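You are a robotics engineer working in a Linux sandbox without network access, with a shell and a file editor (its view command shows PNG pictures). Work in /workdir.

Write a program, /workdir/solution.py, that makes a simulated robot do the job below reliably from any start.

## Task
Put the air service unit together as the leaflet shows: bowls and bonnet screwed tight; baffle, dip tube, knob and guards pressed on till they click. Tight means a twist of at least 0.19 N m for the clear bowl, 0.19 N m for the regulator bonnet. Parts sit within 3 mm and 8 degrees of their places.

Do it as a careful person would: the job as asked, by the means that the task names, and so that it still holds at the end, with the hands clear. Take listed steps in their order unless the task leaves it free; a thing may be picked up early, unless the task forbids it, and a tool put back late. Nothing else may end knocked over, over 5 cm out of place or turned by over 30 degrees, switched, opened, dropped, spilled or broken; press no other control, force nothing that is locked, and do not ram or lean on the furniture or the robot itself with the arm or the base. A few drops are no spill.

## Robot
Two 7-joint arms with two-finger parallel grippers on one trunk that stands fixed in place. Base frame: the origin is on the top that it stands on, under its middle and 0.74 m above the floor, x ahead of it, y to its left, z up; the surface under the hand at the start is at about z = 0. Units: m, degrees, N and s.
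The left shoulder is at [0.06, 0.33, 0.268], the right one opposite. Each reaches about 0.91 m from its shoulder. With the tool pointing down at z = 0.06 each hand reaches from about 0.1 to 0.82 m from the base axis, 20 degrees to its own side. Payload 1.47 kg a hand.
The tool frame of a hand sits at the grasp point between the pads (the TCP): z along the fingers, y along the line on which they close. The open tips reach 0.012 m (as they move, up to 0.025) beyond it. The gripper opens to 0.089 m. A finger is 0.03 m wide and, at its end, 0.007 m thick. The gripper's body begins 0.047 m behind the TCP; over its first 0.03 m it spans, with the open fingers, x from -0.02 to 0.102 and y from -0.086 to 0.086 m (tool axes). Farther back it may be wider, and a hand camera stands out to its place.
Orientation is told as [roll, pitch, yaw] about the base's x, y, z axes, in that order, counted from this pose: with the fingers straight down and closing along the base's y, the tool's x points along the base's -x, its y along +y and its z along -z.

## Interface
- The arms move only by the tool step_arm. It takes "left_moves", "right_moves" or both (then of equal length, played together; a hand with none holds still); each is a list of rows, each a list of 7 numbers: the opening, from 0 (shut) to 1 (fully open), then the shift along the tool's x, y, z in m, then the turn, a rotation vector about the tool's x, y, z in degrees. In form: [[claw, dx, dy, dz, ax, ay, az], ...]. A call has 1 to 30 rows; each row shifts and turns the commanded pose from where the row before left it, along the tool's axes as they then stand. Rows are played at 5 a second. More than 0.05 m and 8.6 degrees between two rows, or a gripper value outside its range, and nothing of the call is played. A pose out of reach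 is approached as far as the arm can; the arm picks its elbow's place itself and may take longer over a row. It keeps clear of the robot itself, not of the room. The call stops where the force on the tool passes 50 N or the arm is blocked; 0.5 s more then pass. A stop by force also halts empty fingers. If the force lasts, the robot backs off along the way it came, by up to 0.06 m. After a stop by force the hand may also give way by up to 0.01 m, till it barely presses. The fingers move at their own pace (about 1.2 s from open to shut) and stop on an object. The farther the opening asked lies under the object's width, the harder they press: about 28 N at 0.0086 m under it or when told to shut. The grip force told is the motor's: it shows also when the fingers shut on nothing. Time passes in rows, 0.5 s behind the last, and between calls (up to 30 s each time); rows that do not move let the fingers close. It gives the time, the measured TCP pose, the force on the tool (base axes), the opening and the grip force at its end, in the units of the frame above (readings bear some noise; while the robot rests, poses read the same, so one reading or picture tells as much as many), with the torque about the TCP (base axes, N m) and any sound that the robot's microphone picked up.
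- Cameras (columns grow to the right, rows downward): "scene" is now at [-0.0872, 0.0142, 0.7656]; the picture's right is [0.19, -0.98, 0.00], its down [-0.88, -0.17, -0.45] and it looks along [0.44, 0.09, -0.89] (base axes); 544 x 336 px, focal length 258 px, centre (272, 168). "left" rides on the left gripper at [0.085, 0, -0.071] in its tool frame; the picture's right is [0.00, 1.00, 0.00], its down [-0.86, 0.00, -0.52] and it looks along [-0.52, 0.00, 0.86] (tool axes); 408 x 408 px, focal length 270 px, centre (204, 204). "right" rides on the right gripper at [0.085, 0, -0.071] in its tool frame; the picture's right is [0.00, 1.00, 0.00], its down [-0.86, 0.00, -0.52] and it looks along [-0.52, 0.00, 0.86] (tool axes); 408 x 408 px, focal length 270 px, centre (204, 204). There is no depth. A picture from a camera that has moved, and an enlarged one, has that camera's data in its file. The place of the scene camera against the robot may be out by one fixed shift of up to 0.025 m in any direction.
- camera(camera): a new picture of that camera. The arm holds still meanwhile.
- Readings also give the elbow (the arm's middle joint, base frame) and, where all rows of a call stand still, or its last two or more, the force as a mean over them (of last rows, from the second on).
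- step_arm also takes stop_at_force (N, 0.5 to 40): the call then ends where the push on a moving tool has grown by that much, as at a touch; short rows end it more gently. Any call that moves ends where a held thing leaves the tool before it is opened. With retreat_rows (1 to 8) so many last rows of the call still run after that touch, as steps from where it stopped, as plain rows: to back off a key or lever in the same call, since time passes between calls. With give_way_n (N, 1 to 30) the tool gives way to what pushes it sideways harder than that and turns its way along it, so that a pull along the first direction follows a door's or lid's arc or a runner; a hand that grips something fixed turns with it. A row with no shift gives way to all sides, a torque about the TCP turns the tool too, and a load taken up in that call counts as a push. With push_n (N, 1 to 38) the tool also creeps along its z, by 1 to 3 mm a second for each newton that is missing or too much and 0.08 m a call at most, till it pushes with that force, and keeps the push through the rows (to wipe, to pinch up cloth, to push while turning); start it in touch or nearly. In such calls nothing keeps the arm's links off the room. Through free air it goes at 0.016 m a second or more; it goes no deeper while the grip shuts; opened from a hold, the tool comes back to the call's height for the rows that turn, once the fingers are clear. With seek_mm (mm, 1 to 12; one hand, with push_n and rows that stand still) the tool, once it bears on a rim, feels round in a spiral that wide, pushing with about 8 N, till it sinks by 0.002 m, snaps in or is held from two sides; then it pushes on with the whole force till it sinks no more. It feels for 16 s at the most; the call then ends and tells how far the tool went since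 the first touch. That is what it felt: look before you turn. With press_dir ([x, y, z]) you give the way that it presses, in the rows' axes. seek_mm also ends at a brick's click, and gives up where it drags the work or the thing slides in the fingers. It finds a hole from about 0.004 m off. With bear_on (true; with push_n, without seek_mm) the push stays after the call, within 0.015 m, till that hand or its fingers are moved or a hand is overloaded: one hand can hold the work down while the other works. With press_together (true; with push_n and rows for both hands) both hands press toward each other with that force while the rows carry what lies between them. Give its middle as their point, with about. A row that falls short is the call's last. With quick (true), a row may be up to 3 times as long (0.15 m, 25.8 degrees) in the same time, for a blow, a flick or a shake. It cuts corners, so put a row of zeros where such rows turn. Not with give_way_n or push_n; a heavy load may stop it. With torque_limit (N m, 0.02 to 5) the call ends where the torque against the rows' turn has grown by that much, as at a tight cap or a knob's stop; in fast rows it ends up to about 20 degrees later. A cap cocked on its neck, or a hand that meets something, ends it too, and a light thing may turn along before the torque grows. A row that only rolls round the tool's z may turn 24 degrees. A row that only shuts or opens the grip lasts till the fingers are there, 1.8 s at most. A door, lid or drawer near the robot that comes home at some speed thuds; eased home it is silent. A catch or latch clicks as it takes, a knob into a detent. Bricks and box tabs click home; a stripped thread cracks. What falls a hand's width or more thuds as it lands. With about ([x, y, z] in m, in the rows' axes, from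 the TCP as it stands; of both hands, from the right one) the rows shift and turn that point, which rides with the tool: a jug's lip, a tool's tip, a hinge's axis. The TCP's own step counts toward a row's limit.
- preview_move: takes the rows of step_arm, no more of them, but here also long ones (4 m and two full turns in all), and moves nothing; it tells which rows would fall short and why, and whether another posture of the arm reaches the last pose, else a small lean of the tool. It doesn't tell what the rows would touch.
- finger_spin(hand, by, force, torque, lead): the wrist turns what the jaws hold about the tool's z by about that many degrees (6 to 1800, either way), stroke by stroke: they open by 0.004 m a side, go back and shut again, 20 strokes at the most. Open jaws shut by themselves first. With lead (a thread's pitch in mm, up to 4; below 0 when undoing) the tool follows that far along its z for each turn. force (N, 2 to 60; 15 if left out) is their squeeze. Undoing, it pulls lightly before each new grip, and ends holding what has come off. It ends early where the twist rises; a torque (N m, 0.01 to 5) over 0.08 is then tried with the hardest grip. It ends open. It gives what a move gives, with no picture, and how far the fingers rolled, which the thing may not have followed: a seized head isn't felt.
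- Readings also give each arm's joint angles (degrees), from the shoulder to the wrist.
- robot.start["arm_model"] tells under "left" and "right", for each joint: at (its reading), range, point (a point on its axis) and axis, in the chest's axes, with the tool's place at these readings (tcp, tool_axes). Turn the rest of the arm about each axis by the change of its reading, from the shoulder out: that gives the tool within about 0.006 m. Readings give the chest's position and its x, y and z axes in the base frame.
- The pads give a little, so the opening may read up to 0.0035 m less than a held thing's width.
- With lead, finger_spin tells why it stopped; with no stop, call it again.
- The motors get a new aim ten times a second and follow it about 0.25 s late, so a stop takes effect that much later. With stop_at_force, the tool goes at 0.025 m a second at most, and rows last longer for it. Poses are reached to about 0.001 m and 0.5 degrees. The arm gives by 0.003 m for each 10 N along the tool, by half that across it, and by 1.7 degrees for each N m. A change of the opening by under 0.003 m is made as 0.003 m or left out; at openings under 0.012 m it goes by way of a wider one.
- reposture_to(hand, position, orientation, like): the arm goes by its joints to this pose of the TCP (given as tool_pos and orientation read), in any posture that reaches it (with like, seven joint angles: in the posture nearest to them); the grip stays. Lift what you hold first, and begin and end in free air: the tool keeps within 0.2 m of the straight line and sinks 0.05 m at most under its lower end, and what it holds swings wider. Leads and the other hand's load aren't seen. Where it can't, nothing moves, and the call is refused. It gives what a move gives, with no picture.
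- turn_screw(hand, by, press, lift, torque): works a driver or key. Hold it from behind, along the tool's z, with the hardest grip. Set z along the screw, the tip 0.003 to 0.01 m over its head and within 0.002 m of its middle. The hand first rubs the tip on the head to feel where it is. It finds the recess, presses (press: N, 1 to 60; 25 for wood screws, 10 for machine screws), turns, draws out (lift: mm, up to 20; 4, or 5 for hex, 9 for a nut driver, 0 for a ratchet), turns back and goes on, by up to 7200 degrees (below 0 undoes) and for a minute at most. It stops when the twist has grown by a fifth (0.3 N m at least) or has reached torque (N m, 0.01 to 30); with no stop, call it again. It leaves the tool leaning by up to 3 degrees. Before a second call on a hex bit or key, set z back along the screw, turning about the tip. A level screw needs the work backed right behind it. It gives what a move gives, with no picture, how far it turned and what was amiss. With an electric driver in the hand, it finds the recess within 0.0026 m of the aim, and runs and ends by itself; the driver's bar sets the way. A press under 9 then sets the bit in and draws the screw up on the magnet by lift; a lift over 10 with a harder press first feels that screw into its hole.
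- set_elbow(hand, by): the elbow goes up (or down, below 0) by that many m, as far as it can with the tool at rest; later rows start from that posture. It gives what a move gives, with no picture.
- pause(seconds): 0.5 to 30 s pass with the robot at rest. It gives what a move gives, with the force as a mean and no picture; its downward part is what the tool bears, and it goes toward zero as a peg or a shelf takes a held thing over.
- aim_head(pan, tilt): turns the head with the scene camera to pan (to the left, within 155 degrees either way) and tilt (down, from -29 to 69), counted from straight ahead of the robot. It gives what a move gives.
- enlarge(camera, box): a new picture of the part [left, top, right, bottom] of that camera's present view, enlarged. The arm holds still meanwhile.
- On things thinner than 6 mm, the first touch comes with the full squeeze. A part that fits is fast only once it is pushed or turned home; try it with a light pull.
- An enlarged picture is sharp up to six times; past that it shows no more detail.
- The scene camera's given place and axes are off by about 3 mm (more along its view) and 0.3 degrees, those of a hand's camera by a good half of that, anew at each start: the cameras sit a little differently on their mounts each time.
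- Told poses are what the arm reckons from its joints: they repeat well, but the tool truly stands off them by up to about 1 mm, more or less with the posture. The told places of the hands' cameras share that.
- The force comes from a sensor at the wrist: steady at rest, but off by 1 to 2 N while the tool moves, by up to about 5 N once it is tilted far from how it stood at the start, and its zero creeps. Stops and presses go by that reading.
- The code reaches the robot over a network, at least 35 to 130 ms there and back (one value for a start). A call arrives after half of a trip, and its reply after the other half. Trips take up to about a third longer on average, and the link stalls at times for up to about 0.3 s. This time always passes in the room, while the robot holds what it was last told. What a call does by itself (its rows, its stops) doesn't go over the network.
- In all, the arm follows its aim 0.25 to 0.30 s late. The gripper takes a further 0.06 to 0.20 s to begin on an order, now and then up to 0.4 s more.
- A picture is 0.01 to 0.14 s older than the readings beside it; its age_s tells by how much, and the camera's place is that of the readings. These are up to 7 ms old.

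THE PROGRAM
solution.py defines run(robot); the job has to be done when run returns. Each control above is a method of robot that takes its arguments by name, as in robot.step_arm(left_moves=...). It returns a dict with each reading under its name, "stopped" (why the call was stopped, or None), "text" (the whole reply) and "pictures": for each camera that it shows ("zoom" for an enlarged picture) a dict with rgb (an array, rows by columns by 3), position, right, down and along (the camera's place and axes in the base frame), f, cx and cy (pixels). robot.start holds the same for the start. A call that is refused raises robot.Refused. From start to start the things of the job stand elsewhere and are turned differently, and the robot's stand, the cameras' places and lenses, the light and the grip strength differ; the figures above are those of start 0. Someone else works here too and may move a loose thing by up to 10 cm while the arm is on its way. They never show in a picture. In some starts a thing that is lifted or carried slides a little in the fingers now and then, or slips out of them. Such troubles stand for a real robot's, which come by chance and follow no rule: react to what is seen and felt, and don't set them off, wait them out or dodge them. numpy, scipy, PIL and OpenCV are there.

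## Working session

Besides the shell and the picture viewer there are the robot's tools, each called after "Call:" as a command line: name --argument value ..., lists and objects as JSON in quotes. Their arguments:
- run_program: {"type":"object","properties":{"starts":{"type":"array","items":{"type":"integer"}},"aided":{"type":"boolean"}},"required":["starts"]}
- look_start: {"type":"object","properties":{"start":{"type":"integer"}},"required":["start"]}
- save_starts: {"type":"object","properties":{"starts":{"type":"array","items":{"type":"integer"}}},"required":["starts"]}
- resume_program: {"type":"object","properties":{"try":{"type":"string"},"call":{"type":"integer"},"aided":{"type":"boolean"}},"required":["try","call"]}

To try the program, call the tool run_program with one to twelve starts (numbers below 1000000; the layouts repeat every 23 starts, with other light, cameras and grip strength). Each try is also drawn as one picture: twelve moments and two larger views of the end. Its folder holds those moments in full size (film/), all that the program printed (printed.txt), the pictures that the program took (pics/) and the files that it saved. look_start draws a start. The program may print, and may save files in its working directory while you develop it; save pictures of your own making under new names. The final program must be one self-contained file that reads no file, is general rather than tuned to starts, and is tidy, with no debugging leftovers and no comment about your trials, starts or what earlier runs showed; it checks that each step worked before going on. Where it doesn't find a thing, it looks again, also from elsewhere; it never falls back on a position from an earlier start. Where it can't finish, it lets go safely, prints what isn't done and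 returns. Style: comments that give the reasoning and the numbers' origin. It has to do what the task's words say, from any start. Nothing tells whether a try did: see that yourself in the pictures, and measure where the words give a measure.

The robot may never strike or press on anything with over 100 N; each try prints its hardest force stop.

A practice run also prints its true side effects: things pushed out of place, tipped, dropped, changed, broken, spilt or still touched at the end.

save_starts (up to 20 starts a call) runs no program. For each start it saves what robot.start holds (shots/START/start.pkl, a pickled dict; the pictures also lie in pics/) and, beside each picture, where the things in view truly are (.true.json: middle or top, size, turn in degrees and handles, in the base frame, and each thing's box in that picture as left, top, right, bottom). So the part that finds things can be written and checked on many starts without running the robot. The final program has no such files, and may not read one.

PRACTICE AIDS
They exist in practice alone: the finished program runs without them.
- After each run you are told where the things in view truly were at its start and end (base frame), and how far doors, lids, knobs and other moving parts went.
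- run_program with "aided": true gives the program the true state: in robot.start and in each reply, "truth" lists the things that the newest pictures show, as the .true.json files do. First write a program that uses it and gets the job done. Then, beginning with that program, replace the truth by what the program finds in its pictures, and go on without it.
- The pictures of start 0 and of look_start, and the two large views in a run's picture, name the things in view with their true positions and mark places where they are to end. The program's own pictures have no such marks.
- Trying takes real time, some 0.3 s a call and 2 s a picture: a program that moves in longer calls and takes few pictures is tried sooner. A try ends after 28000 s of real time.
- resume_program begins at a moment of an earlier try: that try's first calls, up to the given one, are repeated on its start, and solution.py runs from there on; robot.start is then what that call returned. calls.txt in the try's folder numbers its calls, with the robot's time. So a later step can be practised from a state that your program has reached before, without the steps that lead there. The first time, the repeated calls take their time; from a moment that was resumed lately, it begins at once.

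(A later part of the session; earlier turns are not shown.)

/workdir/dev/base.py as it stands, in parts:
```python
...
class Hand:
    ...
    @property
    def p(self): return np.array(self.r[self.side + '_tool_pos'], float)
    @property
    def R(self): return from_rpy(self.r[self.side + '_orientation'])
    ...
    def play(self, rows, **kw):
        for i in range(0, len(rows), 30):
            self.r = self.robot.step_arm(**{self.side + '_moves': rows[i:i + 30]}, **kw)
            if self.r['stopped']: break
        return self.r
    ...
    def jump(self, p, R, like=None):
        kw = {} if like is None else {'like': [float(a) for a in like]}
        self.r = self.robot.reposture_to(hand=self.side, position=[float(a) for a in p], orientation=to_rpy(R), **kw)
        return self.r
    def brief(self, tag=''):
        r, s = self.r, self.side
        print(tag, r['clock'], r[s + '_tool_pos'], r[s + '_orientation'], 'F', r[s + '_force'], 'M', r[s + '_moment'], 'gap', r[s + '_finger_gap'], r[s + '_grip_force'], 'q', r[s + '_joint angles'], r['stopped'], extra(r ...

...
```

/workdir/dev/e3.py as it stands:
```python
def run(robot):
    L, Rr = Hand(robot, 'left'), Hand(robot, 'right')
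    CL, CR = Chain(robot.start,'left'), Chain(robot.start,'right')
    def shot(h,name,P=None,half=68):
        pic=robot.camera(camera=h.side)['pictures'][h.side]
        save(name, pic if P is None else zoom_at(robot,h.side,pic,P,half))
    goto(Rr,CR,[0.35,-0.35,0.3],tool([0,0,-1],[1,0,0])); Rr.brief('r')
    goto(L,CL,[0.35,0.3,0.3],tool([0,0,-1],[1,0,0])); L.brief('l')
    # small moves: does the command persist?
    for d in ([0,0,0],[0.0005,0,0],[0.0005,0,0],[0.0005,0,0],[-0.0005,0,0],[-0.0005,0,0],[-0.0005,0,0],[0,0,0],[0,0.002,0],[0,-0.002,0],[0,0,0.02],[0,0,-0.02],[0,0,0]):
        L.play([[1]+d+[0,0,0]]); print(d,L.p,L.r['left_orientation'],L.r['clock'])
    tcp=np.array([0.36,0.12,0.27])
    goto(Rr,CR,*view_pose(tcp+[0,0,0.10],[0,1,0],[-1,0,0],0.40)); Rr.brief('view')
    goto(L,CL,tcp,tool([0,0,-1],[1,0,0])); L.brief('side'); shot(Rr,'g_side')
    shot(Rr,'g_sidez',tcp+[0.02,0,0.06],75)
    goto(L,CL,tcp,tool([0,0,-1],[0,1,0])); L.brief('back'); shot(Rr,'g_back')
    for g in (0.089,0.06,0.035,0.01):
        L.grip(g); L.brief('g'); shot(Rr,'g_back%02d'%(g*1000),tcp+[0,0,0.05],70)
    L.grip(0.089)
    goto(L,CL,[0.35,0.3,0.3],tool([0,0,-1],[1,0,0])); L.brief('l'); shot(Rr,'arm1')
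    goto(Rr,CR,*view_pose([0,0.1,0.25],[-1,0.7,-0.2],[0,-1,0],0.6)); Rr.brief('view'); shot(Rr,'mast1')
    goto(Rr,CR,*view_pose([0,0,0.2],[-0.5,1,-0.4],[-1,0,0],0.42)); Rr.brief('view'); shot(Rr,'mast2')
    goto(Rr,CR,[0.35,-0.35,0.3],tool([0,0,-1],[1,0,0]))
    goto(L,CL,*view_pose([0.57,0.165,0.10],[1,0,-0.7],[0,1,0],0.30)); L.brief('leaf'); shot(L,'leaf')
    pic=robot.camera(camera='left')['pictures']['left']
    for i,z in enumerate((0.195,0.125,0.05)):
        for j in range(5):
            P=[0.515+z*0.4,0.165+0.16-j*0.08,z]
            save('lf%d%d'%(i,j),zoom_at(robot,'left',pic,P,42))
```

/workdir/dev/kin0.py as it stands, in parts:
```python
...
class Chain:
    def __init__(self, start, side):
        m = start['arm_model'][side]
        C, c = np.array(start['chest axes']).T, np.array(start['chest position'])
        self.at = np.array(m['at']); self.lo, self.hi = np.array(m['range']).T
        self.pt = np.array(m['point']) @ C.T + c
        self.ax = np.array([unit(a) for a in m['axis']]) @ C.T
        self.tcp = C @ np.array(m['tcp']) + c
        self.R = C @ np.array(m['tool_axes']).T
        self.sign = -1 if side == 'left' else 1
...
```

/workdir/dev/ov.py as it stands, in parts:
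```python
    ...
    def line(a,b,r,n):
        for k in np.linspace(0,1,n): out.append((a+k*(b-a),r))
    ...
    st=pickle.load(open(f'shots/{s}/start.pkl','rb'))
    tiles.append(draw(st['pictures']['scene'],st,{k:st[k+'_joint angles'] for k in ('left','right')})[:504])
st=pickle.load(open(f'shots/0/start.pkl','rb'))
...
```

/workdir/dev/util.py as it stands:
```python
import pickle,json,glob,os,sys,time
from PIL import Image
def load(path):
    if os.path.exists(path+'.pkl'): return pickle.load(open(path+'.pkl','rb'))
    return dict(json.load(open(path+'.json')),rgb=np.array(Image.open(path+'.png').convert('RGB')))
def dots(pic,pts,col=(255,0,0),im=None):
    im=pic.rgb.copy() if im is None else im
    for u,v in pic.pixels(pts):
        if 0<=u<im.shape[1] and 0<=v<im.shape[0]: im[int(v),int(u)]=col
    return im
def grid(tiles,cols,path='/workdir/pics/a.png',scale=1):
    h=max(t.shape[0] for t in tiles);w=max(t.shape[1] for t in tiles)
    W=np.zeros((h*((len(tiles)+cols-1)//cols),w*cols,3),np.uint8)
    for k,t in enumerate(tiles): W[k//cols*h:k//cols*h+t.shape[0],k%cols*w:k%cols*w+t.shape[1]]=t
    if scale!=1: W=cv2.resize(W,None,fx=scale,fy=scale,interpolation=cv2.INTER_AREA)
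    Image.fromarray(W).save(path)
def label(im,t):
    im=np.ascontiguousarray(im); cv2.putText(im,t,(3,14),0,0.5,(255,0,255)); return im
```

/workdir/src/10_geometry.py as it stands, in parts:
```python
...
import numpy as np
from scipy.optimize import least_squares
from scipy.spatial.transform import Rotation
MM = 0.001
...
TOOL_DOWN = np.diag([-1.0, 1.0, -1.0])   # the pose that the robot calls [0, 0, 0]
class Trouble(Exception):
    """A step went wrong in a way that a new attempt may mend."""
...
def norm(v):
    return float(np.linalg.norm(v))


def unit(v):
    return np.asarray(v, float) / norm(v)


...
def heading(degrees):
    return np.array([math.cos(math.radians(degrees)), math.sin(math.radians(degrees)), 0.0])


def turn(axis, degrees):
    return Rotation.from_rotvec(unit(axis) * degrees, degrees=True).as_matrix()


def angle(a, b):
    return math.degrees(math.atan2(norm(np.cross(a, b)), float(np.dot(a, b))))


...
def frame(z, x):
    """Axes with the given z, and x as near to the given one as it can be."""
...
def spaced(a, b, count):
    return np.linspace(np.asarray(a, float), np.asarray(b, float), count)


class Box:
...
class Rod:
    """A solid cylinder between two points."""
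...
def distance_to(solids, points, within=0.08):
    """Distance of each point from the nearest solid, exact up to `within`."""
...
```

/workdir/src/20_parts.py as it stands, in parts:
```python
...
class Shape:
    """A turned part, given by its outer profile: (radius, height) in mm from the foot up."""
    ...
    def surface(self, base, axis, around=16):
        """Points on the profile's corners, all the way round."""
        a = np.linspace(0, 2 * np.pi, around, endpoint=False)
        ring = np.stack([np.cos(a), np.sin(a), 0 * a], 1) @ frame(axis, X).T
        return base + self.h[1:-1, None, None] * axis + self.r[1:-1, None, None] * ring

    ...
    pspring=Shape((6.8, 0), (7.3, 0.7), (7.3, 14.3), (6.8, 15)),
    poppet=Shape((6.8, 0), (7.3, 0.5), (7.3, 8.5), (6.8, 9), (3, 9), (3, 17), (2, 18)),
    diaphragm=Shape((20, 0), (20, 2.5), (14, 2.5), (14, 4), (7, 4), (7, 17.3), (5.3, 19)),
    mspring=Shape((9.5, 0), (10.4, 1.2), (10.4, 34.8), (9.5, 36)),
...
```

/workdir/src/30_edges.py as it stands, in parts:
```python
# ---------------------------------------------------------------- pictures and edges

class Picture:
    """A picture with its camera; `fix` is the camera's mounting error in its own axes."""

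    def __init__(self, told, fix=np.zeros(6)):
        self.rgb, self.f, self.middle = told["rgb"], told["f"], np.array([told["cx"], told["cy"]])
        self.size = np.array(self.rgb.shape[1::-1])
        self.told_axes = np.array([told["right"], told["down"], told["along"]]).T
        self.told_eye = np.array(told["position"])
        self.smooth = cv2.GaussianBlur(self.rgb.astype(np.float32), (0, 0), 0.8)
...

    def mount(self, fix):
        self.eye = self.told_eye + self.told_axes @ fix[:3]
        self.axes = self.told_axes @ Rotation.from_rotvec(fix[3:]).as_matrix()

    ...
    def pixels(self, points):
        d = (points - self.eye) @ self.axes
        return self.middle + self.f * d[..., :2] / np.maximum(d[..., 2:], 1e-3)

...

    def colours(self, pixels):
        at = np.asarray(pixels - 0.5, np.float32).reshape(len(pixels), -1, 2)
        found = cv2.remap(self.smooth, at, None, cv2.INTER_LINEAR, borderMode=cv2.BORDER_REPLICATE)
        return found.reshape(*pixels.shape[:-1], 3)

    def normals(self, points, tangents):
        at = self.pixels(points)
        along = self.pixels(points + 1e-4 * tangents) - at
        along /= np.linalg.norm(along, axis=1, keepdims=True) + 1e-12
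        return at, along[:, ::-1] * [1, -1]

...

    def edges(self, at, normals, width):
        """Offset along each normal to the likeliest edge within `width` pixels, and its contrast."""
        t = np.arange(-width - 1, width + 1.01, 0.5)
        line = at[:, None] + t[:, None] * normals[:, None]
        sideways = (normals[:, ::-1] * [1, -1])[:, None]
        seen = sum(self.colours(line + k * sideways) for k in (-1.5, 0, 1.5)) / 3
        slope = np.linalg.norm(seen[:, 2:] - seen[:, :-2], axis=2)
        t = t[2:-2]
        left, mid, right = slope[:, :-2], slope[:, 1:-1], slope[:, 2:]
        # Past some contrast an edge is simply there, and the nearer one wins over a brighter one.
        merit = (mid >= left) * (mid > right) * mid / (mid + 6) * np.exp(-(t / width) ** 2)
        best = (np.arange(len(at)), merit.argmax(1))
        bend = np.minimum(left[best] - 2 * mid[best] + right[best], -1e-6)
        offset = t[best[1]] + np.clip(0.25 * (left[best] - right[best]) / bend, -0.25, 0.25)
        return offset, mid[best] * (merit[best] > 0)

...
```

View /workdir/pics/a.png

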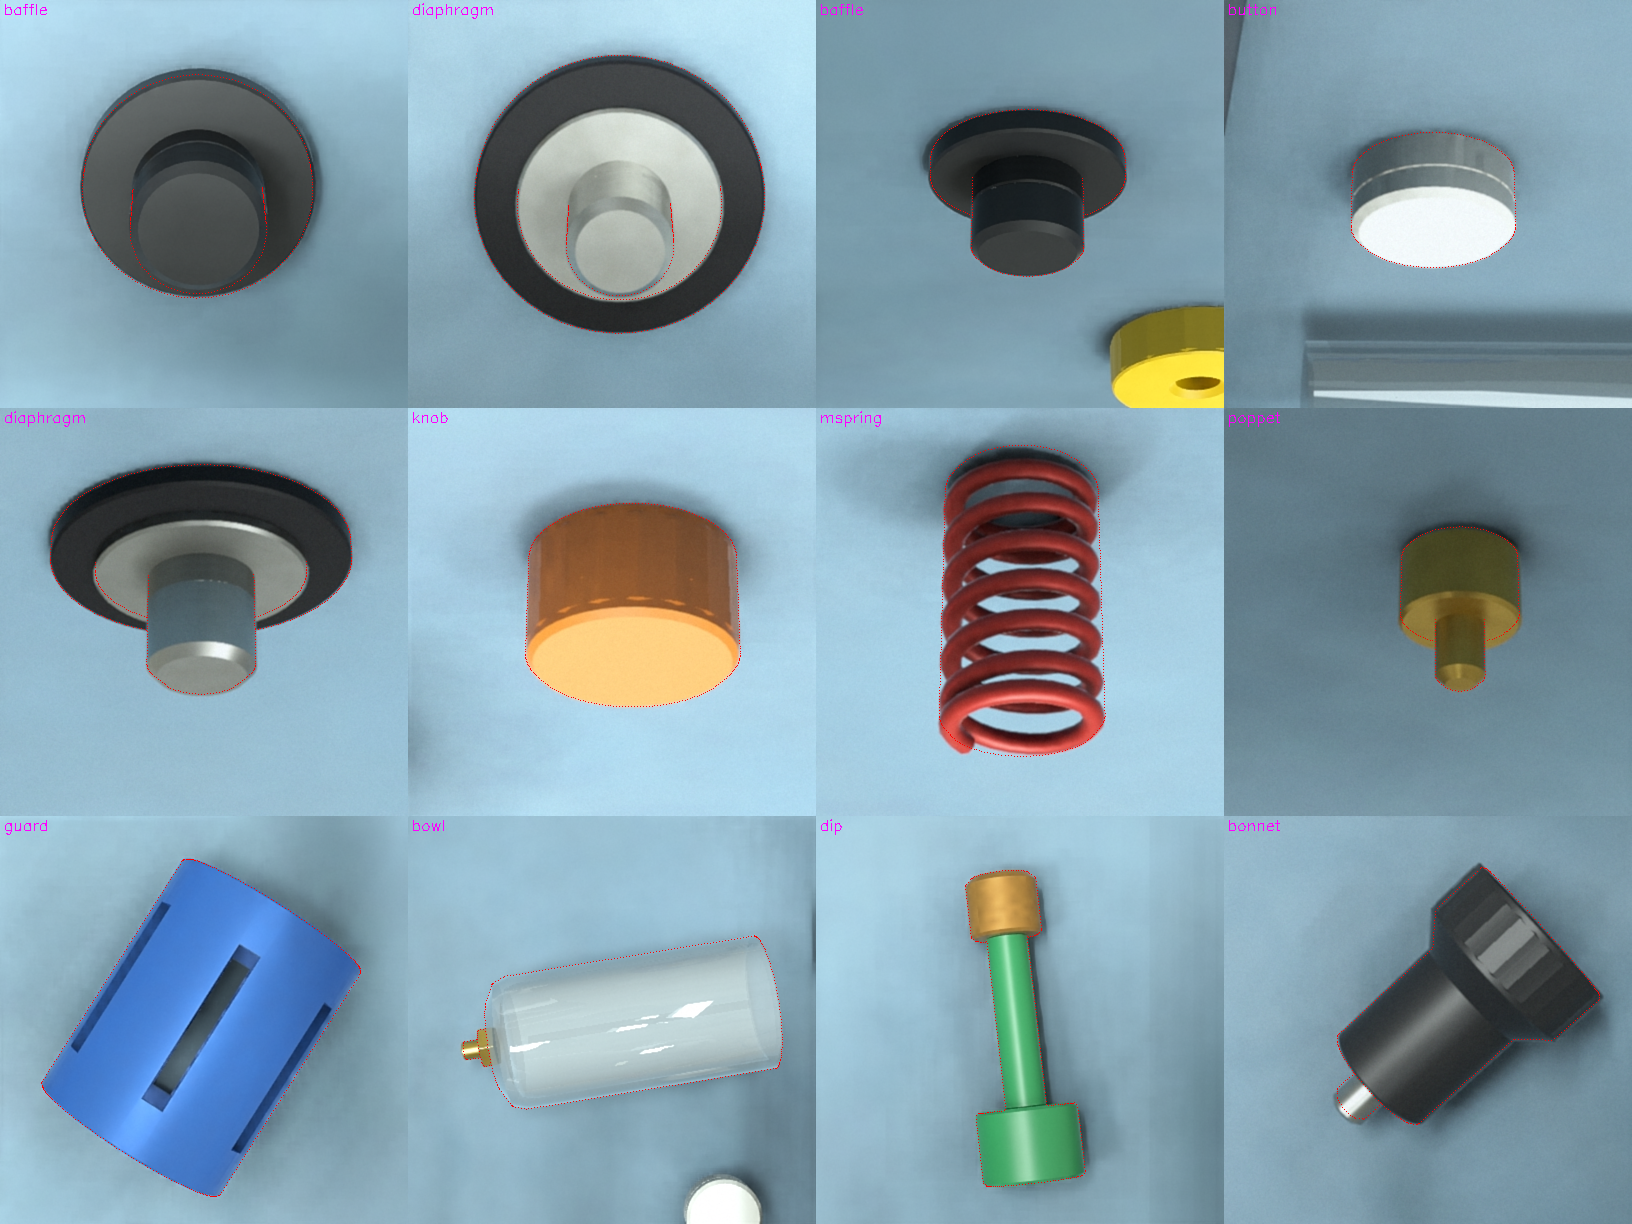

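```bash
cd /workdir; python3 - <<'EOF'
s=open('src/30_edges.py').read()
a=s.index('class Picture:'); b=s.index('    def mount(self, fix):')
s=s[:a]+'''class View:
    """A camera's place and lens; `fix` is its mounting error (shift, turn) in its own axes."""

    def __init__(self, eye, axes, f, middle, size, fix):
        self.told_eye, self.told_axes, self.f = np.array(eye, float), np.array(axes, float), f
        self.middle, self.size = np.array(middle, float), np.array(size)
        self.mount(fix)

'''+s[b:]
a=s.index('    def colours(self'); b=s.index('    def normals(self')
col=s[a:b]; s=s[:a]+s[b:]
s=s.replace('    def edges(self, at','''    def box_round(self, points):
        """The smallest enlargement box that shows these points; past six times it gains nothing."""
        at = np.clip(self.pixels(points.reshape(-1, 3)), 0, self.size)
        half = self.size * np.clip(((at.max(0) - at.min(0)) / self.size).max(), 1 / 6, 0.98) / 2
        centre = np.clip((at.max(0) + at.min(0)) / 2, half, self.size - half)
        return [int(round(c)) for c in (*(centre - half), *(centre + half))]


class Picture(View):
    def __init__(self, told, fix=np.zeros(6)):
        super().__init__(told["position"], np.array([told["right"], told["down"], told["along"]]).T,
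                         told["f"], (told["cx"], told["cy"]), told["rgb"].shape[1::-1], fix)
        self.rgb = told["rgb"]
        self.smooth = cv2.GaussianBlur(self.rgb.astype(np.float32), (0, 0), 0.8)

'''+col+'    def edges(self, at')
open('src/30_edges.py','w').write(s)
s=open('src/20_parts.py').read()
s=s.replace("(7.3, 8.5), (6.8, 9), (3, 9)","(7.3, 9.5), (6.8, 10), (3, 10)").replace("(20, 2.5), (14, 2.5), (14, 4), (7, 4)","(20, 2.5), (14, 2.5), (14, 4.6), (13.6, 5), (7, 5)")
open('src/20_parts.py','w').write(s)
EOF
cat > src/40_room.py <<'EOF'
# ---------------------------------------------------------------- the bench

# The unit's stations lie on a row 88.5 mm apart; each is a turned boss on a block 56 mm high.
STATION_Y = dict(filter=0.0885, regulator=0.0, oiler=-0.0885)
STATION_SHAPES = dict(
    filter=Shape((18.3, 56), (18.3, 65.5), (17.8, 66), (4, 66), (4, 118), (2.7, 119.5)),
    regulator=Shape((25, 56), (25, 72), (20.8, 72), (20.8, 81.3), (20.1, 82)),
    oiler=Shape((18.3, 56), (18.3, 65.5), (17.8, 66), (3, 66), (3, 79.3), (1.8, 80.5)))
# The bright rims that mark the stations in a picture: station, radius, height.
RIMS = (("filter", 0.0178, 0.066), ("oiler", 0.0178, 0.066),
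        ("regulator", 0.0201, 0.082), ("regulator", 0.0077, 0.0805))
PLATE = np.array([0.040, 0.151, 0.006])
LEAFLET_LEAN, LEAFLET_HALF_WIDTH, LEAFLET_LENGTH = 26.0, 0.21, 0.296
# The robot's own mast: its foot, the bracket on it and the pole that leans back.
MAST = [Rod((0, 0, 0), (0, 0, 0.092), 0.048), Box((-0.115, -0.028, 0.088), (0.071, 0.028, 0.115)),
        Rod((-0.01, 0, 0.11), (-0.2, 0, 0.72), 0.024), Box((-0.22, -0.07, 0.69), (-0.04, 0.07, 0.86))]


class Room:
    """The unit, the bench round it and the parts on it. The unit's axes have their origin under
    the regulator, x toward the leaflet and y toward the filter."""

    def __init__(self, origin, axes):
        self.origin, self.axes, self.parts = origin, axes, []
        self.leaflet = np.array([0.166, 0.025, 0.0])   # middle of its lower edge, in the unit's axes
        self.mat = np.array([[-0.43, -0.6], [0.39, 0.6]])   # walls stand on its far and left edges

    def place(self, points):
        return self.origin + np.asarray(points, float) @ self.axes.T

    def local(self, points):
        return (points - self.origin) @ self.axes

    def station(self, name):
        return self.place([0, STATION_Y[name], 0])

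    def box(self, low, high):
        return Box(low, high, self.origin, self.axes)

    def unit_solids(self):
        solids = [self.box(PLATE * [-1, -1, 0], PLATE), self.box((-0.031, -0.122, 0), (0.031, 0.122, 0.056)),
                  self.box((-0.011, -0.140, 0), (0.011, 0.140, 0.042)),       # air ports
                  self.box((-0.047, -0.015, 0.010), (0, 0.015, 0.042))]       # gauge
        for name, shape in STATION_SHAPES.items():
            solids += shape.solids(self.station(name), Z)
        return solids

    def leaflet_solid(self):
        return Box((0, -LEAFLET_HALF_WIDTH, 0), (0.08, LEAFLET_HALF_WIDTH, LEAFLET_LENGTH),
                   self.place(self.leaflet), self.axes @ turn(Y, LEAFLET_LEAN))

    def solids(self, skip=None):
        """All that an arm must keep off, the table's top aside."""
        (_, right), (back, left) = self.mat
        solids = self.unit_solids() + [
            self.leaflet_solid(),
            self.box(self.leaflet + [0.05, -LEAFLET_HALF_WIDTH, 0], self.leaflet + [0.2, LEAFLET_HALF_WIDTH, 0.1]),
            self.box((back, -2, -1), (2, 2, 2)), self.box((-2, left, -1), (2, 2, 2)),
            # The next bench, with someone else's small parts and leaflet on it.
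            self.box((-0.4, -2, 0), (back, right - 0.03, 0.08)), self.box((0.08, -2, 0), (back, right - 0.1, 0.33))]
        for part in self.parts:
            if part is not skip and part.base is not None and part.hand is None:
                solids += part.solids()
        return solids

    def rim_edges(self, pitch, rims=RIMS):
        """Points and tangents of the stations' rims, in the unit's axes."""
        found = []
        for name, radius, z in rims:
            a = np.linspace(0, 2 * np.pi, max(16, int(2 * np.pi * radius / pitch)), endpoint=False)
            found.append(np.stack([radius * np.cos(a), radius * np.sin(a) + STATION_Y[name], z + 0 * a,
                                   -np.sin(a), np.cos(a), 0 * a], 1))
        return np.vstack(found)[:, :3], np.vstack(found)[:, 3:]


def polygon_edges(corners, pitch):
    """Points and tangents along a chain of corners."""
    points, tangents = [], []
    for a, b in zip(corners[:-1], corners[1:]):
        points.append(spaced(a, b, max(3, int(norm(b - a) / pitch)))[1:-1])
        tangents.append(np.tile(unit(b - a), (len(points[-1]), 1)))
    return np.vstack(points), np.vstack(tangents)


EOF
cat > src/50_arm.py <<'EOF'
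# ---------------------------------------------------------------- the arms

FULL_GAP = 0.089
HALF_FINGER = 0.016   # half a finger's width


def tip_reach(gap):
    """How far the tips stand beyond the TCP: the fingers swing on links 55 mm long, and reach
    farthest (25.7 mm) at an opening of 18 mm."""
    return 0.0257 - 0.055 + math.sqrt(0.055 ** 2 - ((gap - 0.018) / 2) ** 2)


def gripper_balls(gap):
    """Balls (x, y, z, radius in the tool's axes) that fill the gripper at this opening."""
    tip, pad = tip_reach(gap), gap / 2
    knuckle = (0.048 + 0.36 * gap, -0.040 - 0.33 * gap)
    side = [(x, pad + 0.0035, tip - z, 0.004) for x in np.linspace(-0.013, 0.013, 5)
            for z in (0.003, 0.009, 0.016, 0.024, 0.033, 0.042)]
    side += [(0, pad + 0.007, tip - z, 0.008) for z in (0.018, 0.028, 0.038)]
    side += [(0, y, z, 0.012) for y, z in spaced((pad + 0.009, tip - 0.047), knuckle, 4)]
    side += [(x, y, -0.055, 0.009) for x in (-0.015, 0.015) for y in (0.008, 0.025, 0.042)]
    side += [(0, 0.030, -0.072, 0.025), (0, 0.022, -0.100, 0.032), (0, 0.015, -0.130, 0.037)]
    middle = [(0, 0, -0.072, 0.025), (-0.045, 0, -0.099, 0.027),   # palm, and the box on its back
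              (0.094, 0, -0.081, 0.021), (0.07, 0, -0.097, 0.01), (0.05, 0, -0.11, 0.01)]   # camera
    return np.vstack([side, np.array(side) * [1, -1, 1, 1], middle])


def carried(balls, positions, axes):
    """The centres of tool-fixed balls for a batch of tool poses."""
    return positions[:, None] + balls[:, :3] @ axes.transpose(0, 2, 1)


def nearest(a, a_radii, b, b_radii):
    """The least gap between two sets of balls, for each member of a batch."""
    square = (a * a).sum(-1)[..., :, None] + (b * b).sum(-1)[..., None, :] - 2 * a @ np.swapaxes(b, -1, -2)
    return (np.sqrt(np.maximum(square, 0)) - a_radii[:, None] - b_radii).min((-1, -2))


class Chain:
    """An arm's joints, from the model that the robot tells; works on batches of postures."""

    COLUMN, UPPER, FORE, WRIST = slice(0, 7), slice(7, 13), slice(13, 26), slice(26, 31)

    def __init__(self, start, side):
        model, chest = start["arm_model"][side], np.array(start["chest axes"]).T
        self.at, (self.low, self.high) = np.array(model["at"]), np.array(model["range"]).T
        self.points = np.array(model["point"]) @ chest.T + start["chest position"]
        self.joints = np.array([unit(a) for a in model["axis"]]) @ chest.T
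        self.tcp = chest @ model["tcp"] + start["chest position"]
        self.tool = Rotation.from_matrix(chest @ np.array(model["tool_axes"]).T).as_matrix()
        self.mirror = -1 if side == "left" else 1

    def forward(self, postures):
        """Joint points, joint axes, TCP and tool axes."""
        postures = np.atleast_2d(postures)
        rotation, shift = np.tile(np.eye(3), (len(postures), 1, 1)), np.zeros((len(postures), 3))
        points, joints = np.empty((2, len(postures), 7, 3))
        for j, (point, joint) in enumerate(zip(self.points, self.joints)):
            points[:, j], joints[:, j] = rotation @ point + shift, rotation @ joint
            by, cross = np.radians(postures[:, j] - self.at[j])[:, None, None], np.cross(np.eye(3), joint)
            rotation = rotation @ (np.eye(3) + np.sin(by) * cross + (1 - np.cos(by)) * (cross @ cross))
            shift = points[:, j] - rotation @ point
        return points, joints, rotation @ self.tcp + shift, rotation @ self.tool

    def solve(self, positions, axes, postures, rounds=25):
        """Damped Newton steps to these tool poses. The third joint, which swings the elbow, is kept."""
        postures, free = np.array(postures, float), [0, 1, 3, 4, 5, 6]
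        for _ in range(rounds):
            points, joints, tcp, tool = self.forward(postures)
            twist = Rotation.from_matrix(axes @ tool.transpose(0, 2, 1)).as_rotvec()
            miss = np.hstack([positions - tcp, 0.3 * twist])
            slopes = np.concatenate([np.cross(joints, tcp[:, None] - points), 0.3 * joints], 2)[:, free]
            step = np.linalg.solve(slopes @ slopes.transpose(0, 2, 1) + 1e-4 * np.eye(6), slopes @ miss[..., None])[..., 0]
            postures[:, free] += np.degrees(step / np.maximum(1, 2 * np.abs(step).max(1, keepdims=True)))
        postures[:, ::2] = (postures[:, ::2] + 180) % 360 - 180
        inside = ((postures > self.low + 6) & (postures < self.high - 6)).all(1)
        return postures, inside & (np.linalg.norm(miss, axis=1) < 5e-4)

    def postures(self, positions, axes, swings):
        """Elbow-up postures that reach these poses, and the number of the pose that each reaches."""
        wrists = positions - 0.25 * axes[:, :, 2] - self.points[0]
        bearings = self.mirror * np.degrees(np.arctan2(wrists[:, 1], wrists[:, 0]))
        seeds = [(bearing - s, -10, s, 125, roll, 65, 0) for bearing in bearings for s in swings for roll in (-45, 45)]
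        which = np.repeat(np.arange(len(positions)), 2 * len(swings))
        found, good = self.solve(positions[which], axes[which], seeds)
        good[1::2] &= ~(good[::2] & (np.abs(found[::2] - found[1::2]).max(1) < 2))
        return found[good], which[good]

    def balls(self, postures):
        """Balls that fill the arm (the links sit beside their joints), and the tool's pose."""
        points, joints, tcp, tool = self.forward(postures)
        shoulder, elbow, wrist, flange = points[:, 1], points[:, 3], points[:, 4], points[:, 6]
        up, fore = (points[:, 2] - shoulder) / 0.293, joints[:, 4] * self.mirror
        a, b, c = (joints[:, j] * self.mirror for j in (1, 3, 5))
        links = [(shoulder - 0.23 * Z, shoulder, 0.052, 6), (shoulder - 0.02 * a, shoulder, 0.052, 1),
                 (shoulder + 0.085 * a, shoulder + 0.085 * a + 0.12 * up, 0.052, 3),
                 (shoulder + 0.13 * up, shoulder + 0.23 * up, 0.052, 3),
                 (elbow + 0.02 * b, elbow - 0.085 * b, 0.052, 3),
                 (elbow - 0.08 * b + 0.05 * fore, wrist - 0.25 * fore - 0.075 * b, 0.05, 2),
                 (wrist - 0.26 * fore, wrist - 0.14 * fore, 0.045, 4),
                 (wrist - 0.11 * fore - 0.045 * c, wrist - 0.07 * c, 0.04, 4),
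                 (wrist, flange - 0.095 * tool[:, :, 2], 0.047, 3), (flange - 0.05 * tool[:, :, 2], flange, 0.042, 2)]
        centres = np.stack([p + k * (q - p) for p, q, _, n in links for k in np.linspace(0, 1, n)], 1)
        return centres, np.concatenate([[r] * n for _, _, r, n in links]), tcp, tool


class Hand:
    """One arm with its gripper and camera. `aim` is the commanded pose, which the robot keeps from
    call to call; the tool itself rests up to a millimetre off it."""

    def __init__(self, link, side):
        self.link, self.side, self.chain = link, side, Chain(link.reply, side)
        self.room = self.other = self.part = None
        self.aim, self.opening = self.pose, FULL_GAP
        self.fix, self.unit = np.zeros(6), None
        self.lens = Picture(link.reply["pictures"][side])
        position, axes = self.pose
        self.camera = axes.T @ (self.lens.eye - position), axes.T @ self.lens.axes

    def reading(self, name):
        return np.array(self.link.reply[f"{self.side}_{name}"], float)

    @property
    def pose(self):
        turned = Rotation.from_euler("xyz", self.reading("orientation"), degrees=True)
        return self.reading("tool_pos"), turned.as_matrix() @ TOOL_DOWN

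    @property
    def posture(self):
        return self.reading("joint angles")

    @property
    def gap(self):
        return float(self.reading("finger_gap"))

    # -- seeing

    def view(self, pose=None):
        position, axes = self.pose if pose is None else pose
        return View(position + axes @ self.camera[0], axes @ self.camera[1], self.lens.f,
                    self.lens.middle, self.lens.size, self.fix)

    def look(self, points=None):
        """A picture from this hand, enlarged round the points if some are given."""
        return self.link.picture(self.side, self.fix, None if points is None else self.view().box_round(points))

    def fingers(self):
        position, axes = self.pose
        tip, pad = tip_reach(self.gap), self.gap / 2
        return [Box((-HALF_FINGER, y, -0.05), (HALF_FINGER, y + 0.010, tip), position, axes)
                for y in (pad, -pad - 0.010)]

    # -- keeping clear

    def tool_balls(self, gap=None):
        balls = gripper_balls(self.gap if gap is None else gap)
        if self.part is None:
            return balls
        points = self.part.shape.surface(*self.part.grip, around=10).reshape(-1, 3)
        return np.vstack([balls, np.hstack([points, np.full((len(points), 1), 2 * MM)])])

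    def body(self, posture=None, with_tool=True):
        """The centres and radii of all this arm's balls."""
        centres, radii, tcp, tool = self.chain.balls(self.posture if posture is None else posture)
        balls = self.tool_balls()[:None if with_tool else 0]
        return np.vstack([centres[0], carried(balls, tcp, tool)[0]]), np.concatenate([radii, balls[:, 3]])

    def tool_slack(self, positions, axes, balls, skip=None, table=True):
        """How far the gripper stays from things at each of these poses."""
        centres = carried(balls, positions, axes)
        gaps = distance_to(self.room.solids(skip), centres)
        gaps = np.minimum(gaps, distance_to(MAST, centres) - 0.008)
        if table:
            gaps = np.minimum(gaps, centres[..., 2])
        return (gaps - balls[:, 3]).min(1)

    def arm_slack(self, postures, balls, other=None):
        """How far the arm stays from the room, from itself and from the other arm, less a margin
        for the coarseness of its balls."""
        centres, radii, tcp, tool = self.chain.balls(postures)
        moving, wrist, inner = slice(Chain.UPPER.start, None), Chain.WRIST, slice(0, Chain.UPPER.stop)
        gaps = np.minimum(distance_to(self.room.solids() + MAST, centres[:, moving], 0.15), centres[:, moving, 2])
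        slack = (gaps - radii[moving]).min(1) - 0.008
        coarse = balls[(balls[:, 3] > 5 * MM) | (np.arange(len(balls)) % 3 == 0)]
        hand = np.concatenate([centres[:, wrist], carried(coarse, tcp, tool)], 1)
        sizes = np.concatenate([radii[wrist], coarse[:, 3]])
        slack = np.minimum(slack, nearest(hand, sizes, centres[:, inner], radii[inner]) - 0.012)
        slack = np.minimum(slack, nearest(hand[:, 5:], sizes[5:], centres[:, Chain.FORE], radii[Chain.FORE]) - 0.012)
        whole = np.concatenate([centres[:, Chain.UPPER.start:wrist.start], hand], 1)
        sizes = np.concatenate([radii[Chain.UPPER.start:wrist.start], sizes])
        return np.minimum(slack, nearest(whole, sizes, *(other or self.other.body())) - 0.012)

    def slack(self, postures, gap=None):
        balls = self.tool_balls(gap)
        _, _, tcp, tool = self.chain.forward(postures)
        return np.minimum(self.arm_slack(postures, balls), self.tool_slack(tcp, tool, balls))

    def strain(self, postures):
        """A cost for postures that are twisted, near a joint's end, near a singular wrist or far away."""
        room_left = np.minimum(postures - self.chain.low, self.chain.high - postures)
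        return (np.abs(postures[:, 2]) / 150 + np.maximum(0, np.abs(postures[:, 4]) - 70) / 60
                + np.maximum(0, 20 - room_left).sum(1) / 15 + np.maximum(0, 20 - np.abs(postures[:, 5])) / 20
                + np.abs(postures - self.posture).max(1) / 600)

    def options(self, positions, axes, swings=(0, -35, 35, -70, 70), gap=None, least=0.015):
        """Clear postures for free-air poses: (cost, number of the pose, posture), best first."""
        postures, which = self.chain.postures(np.array(positions), np.array(axes), swings)
        if not len(postures):
            return []
        slack = self.slack(postures, gap)
        cost = self.strain(postures) + np.maximum(0, 0.04 - slack) * 25
        return [(cost[i], which[i], postures[i]) for i in np.argsort(cost) if slack[i] > least]

    # -- moving through free air

    def route(self, goal):
        """A chain of postures to the goal with clear joint-space lines between them. The lines of a
        random road map are checked only as the shortest way comes to need them."""
        start, pace = self.posture, np.array([0.5, 0.5, 0.35, 0.4, 0.25, 0.25, 0.1]) * math.pi / 180
        ends = self.slack(np.array([start, goal]))

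        def clear(a, b):
            way = spaced(a, b, int(np.abs(b - a) @ pace / 0.012) + 2)
            need = np.minimum(0.02, np.minimum(ends[0] - 0.002 + 0.05 * np.abs(way - start) @ pace,
                                               ends[1] - 0.002 + 0.05 * np.abs(way - goal) @ pace))
            return (self.slack(way) > need).all()

        if clear(start, goal):
            return [goal]
        _, _, tcp, tool = self.chain.forward(np.array([start, goal] * 2))
        lifted, good = self.chain.solve(tcp + np.outer([0.07, 0.07, 0.16, 0.16], Z), tool, [start, goal] * 2)
        dice = np.random.default_rng(0)
        for spread in (15, 30, 50):
            nodes = start + dice.random((90, 1)) * (goal - start) + dice.normal(0, spread, (90, 7))
            nodes = np.clip(nodes - [0, 0, 0, spread / 2, 0, 0, 0], self.chain.low + 8, self.chain.high - 8)
            nodes = np.vstack([start, goal, lifted[good], nodes[self.slack(nodes) > 0.025]])
            length, known = np.abs(nodes[:, None] - nodes) @ pace + 0.15, set()
            for _ in range(150):
                before = dijkstra(length, indices=1, return_predecessors=True)[1]
                if before[0] < 0:
                    break
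                way = [0]
                while way[-1] != 1:
                    way.append(before[way[-1]])
                for a, b in zip(way, way[1:]):
                    if (a, b) not in known and not clear(nodes[a], nodes[b]):
                        length[a, b] = length[b, a] = 0
                        break
                    known.add((a, b))
                else:
                    return list(nodes[way[1:]])
        raise Trouble(f"the {self.side} arm finds no clear way")

    def travel(self, goal, pose=None):
        """Go to a posture; `pose` is the tool's exact pose there."""
        route = self.route(goal)
        while route:
            _, _, tcp, tool = self.chain.forward(spaced(self.posture, route[0], 9))
            # The robot takes a joint-space line only if the tool stays near the straight one.
            bulge = np.linalg.norm(tcp - spaced(tcp[0], tcp[-1], 9), axis=1).max()
            if bulge > 0.12 or tcp[:, 2].min() < min(tcp[0, 2], tcp[-1, 2]) - 0.03:
                route.insert(0, (self.posture + route[0]) / 2)
                continue
            posture = route.pop(0)
            position, axes = (tcp[-1], tool[-1]) if route or pose is None else pose
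            angles = Rotation.from_matrix(axes @ TOOL_DOWN).as_euler("xyz", degrees=True)
            self.link.call("reposture_to", hand=self.side, position=position.tolist(),
                           orientation=angles.tolist(), like=posture.tolist())
            self.aim = position, axes
            if self.link.reply["stopped"] or norm(self.pose[0] - position) > 0.01:
                self.aim = self.pose
                raise Trouble(f"the {self.side} arm was stopped on its way")

    def go(self, positions, axes, costs=None, **how):
        """Go to the best of these free-air poses that can be reached, and tell its number."""
        options = self.options(positions, axes, **how)
        if costs is not None:
            options.sort(key=lambda option: option[0] + costs[option[1]])
        for _, k, posture in options[:5]:
            try:
                self.travel(posture, (positions[k], axes[k]))
                return k
            except Trouble:
                continue
        raise Trouble(f"the {self.side} hand can't get where it should")

    # -- moving along straight lines

    def rows(self, position, axes, step):
        start, facing = self.aim
        twist = Rotation.from_matrix(facing.T @ axes).as_rotvec(degrees=True)
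        count = max(1, math.ceil(norm(position - start) / step), math.ceil(norm(twist) / 7))
        each, rows = Rotation.from_rotvec(twist / count, degrees=True).as_matrix(), []
        for _ in range(count):
            rows.append([self.opening / FULL_GAP, *(facing.T @ (position - start) / count), *(twist / count)])
            facing = facing @ each
        return np.array(rows).tolist()

    def play(self, rows, **how):
        return self.link.call("step_arm", **{f"{self.side}_moves": rows}, **how)

    def move(self, position, axes=None, step=0.02, **how):
        """Move in a straight line; tells whether the tool got there without being stopped."""
        start, axes = self.aim[0], self.aim[1] if axes is None else axes
        rows = self.rows(position, axes, step)
        for first in range(0, len(rows), 30):
            if self.play(rows[first:first + 30], **how)["stopped"]:
                # A stop leaves the aim on the line, as far along as the tool got.
                way = (position - start) / max(norm(position - start), 1e-9)
                along = start + way * np.dot(self.pose[0] - start, way)
                self.aim = (along, axes) if angle(axes[:, 0], self.pose[1][:, 0]) < 1 else self.pose
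                break
        else:
            self.aim = position, axes
        if norm(self.pose[0] - self.aim[0]) > 0.012:
            self.aim = self.pose
            return False
        return not self.link.reply["stopped"]

    def advance(self, distance, **how):
        """Move along the fingers."""
        return self.move(self.aim[0] + distance * self.aim[1][:, 2], **how)

    def open(self, gap):
        self.opening = float(np.clip(gap, 0, FULL_GAP))
        self.play([[self.opening / FULL_GAP, 0, 0, 0, 0, 0, 0]])


class Link:
    """The robot's controls, with the newest reply and the sounds heard so far."""

    def __init__(self, robot):
        self.robot, self.reply, self.sounds = robot, robot.start, []

    def call(self, control, **arguments):
        try:
            reply = getattr(self.robot, control)(**arguments)
        except self.robot.Refused as refusal:
            raise Trouble(f"{control} was refused: {refusal}") from None
        self.reply = {**self.reply, **reply}
        self.sounds += [line for line in reply["text"].splitlines() if line.startswith("sound")]
        return reply

    def picture(self, camera, fix, box=None):
        if box is None:
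            return Picture(self.call("camera", camera=camera)["pictures"][camera], fix)
        return Picture(self.call("enlarge", camera=camera, box=box)["pictures"]["zoom"], fix)


EOF
sed -i 's/^from scipy.optimize import least_squares/from scipy.optimize import least_squares\nfrom scipy.sparse.csgraph import dijkstra/' src/10_geometry.py
cat > /tmp/t2.py <<'EOF'
import glob
for f in sorted(glob.glob('src/[1-5]*.py'))+['dev/util.py']: exec(open(f).read())
class Fake:
    class Refused(Exception): pass
rb=Fake(); rb.start=pickle.load(open('shots/0/start.pkl','rb'))
link=Link(rb); L,R=Hand(link,'left'),Hand(link,'right'); L.other,R.other=R,L
L.room=R.room=Room(np.array([0.3475,0.1396,0]),np.eye(3))
for h in (L,R):
    P,J,_,_=h.chain.forward(h.posture); print(J[0,4]@(P[0,4]-P[0,3])*h.chain.mirror, len(h.chain.balls(h.posture)[1]))
far=(np.array([[5.,5,5]]),np.array([0.1]))
def selfgap(h,q):
    q=np.array([q],float); c,r,t,T=h.chain.balls(q); b=h.tool_balls(); g=carried(b,t,T)
    return np.round([nearest(g,b[:,3],c[:,:13],r[:13])[0],nearest(c[:,26:],r[26:],c[:,:13],r[:13])[0],nearest(g,b[:,3],c[:,13:26],r[13:26])[0],(distance_to(MAST,c,.2)-r).min(),(distance_to(MAST,g,.2)-b[:,3]).min()],3)
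print('stopped',selfgap(L,[32.9,-88,-37.1,165.5,-37.8,99.9,-155.9]))
for q in ([-11,9,0,153,90,123,-159],[-71,18,60,153,85,108,-158],[-18,57,30,76,50,141,-125],[-52,-2,0,152,21,135,-161]): print('refused',selfgap(R,q))
for h,q in ((L,[16.9,-91.1,-52.3,167.3,-53,98.4,-173.2]),(R,[-24.5,-60.6,0,145.2,24.7,127.9,54.9]),(L,[84.2,31.5,32.4,156.3,-65.5,107.1,-170.8]),(L,[46.8,-46.4,2.1,163.5,-30.7,45.7,67.1])): print('ok',selfgap(h,q))
t=time.time(); o=L.options([np.array([0.3,0.4,0.3])]*8,[frame(-Z,heading(a)) for a in range(0,360,45)]); print(len(o),o[0],time.time()-t)
t=time.time(); print(L.route(o[0][2]),time.time()-t)
EOF
python3 /tmp/t2.py
```

```text
0.3424486721940425 31
0.34247957026258663 31
stopped [-0.001  0.078  0.07   0.148  0.163]
refused [0.142 0.179 0.071 0.148 0.163]
refused [0.114 0.11  0.07  0.148 0.163]
refused [0.189 0.301 0.056 0.148 0.163]
refused [-0.006  0.085  0.047  0.148  0.163]
ok [0.06  0.09  0.072 0.148 0.163]
ok [0.01  0.128 0.065 0.142 0.163]
ok [ 0.068  0.101  0.072 -0.005  0.046]
ok [0.18  0.125 0.07  0.148 0.163]
23 (np.float64(0.24640496944170384), np.int64(5), array([-1.62429817e+01, -4.61873013e+01,  0.00000000e+00,  1.42740758e+02,
       -3.56558217e-03,  8.34524874e+01, -1.51270898e+02])) 0.02422642707824707
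[array([-1.62429817e+01, -4.61873013e+01,  0.00000000e+00,  1.42740758e+02,
       -3.56558217e-03,  8.34524874e+01, -1.51270898e+02])] 0.026183605194091797
```

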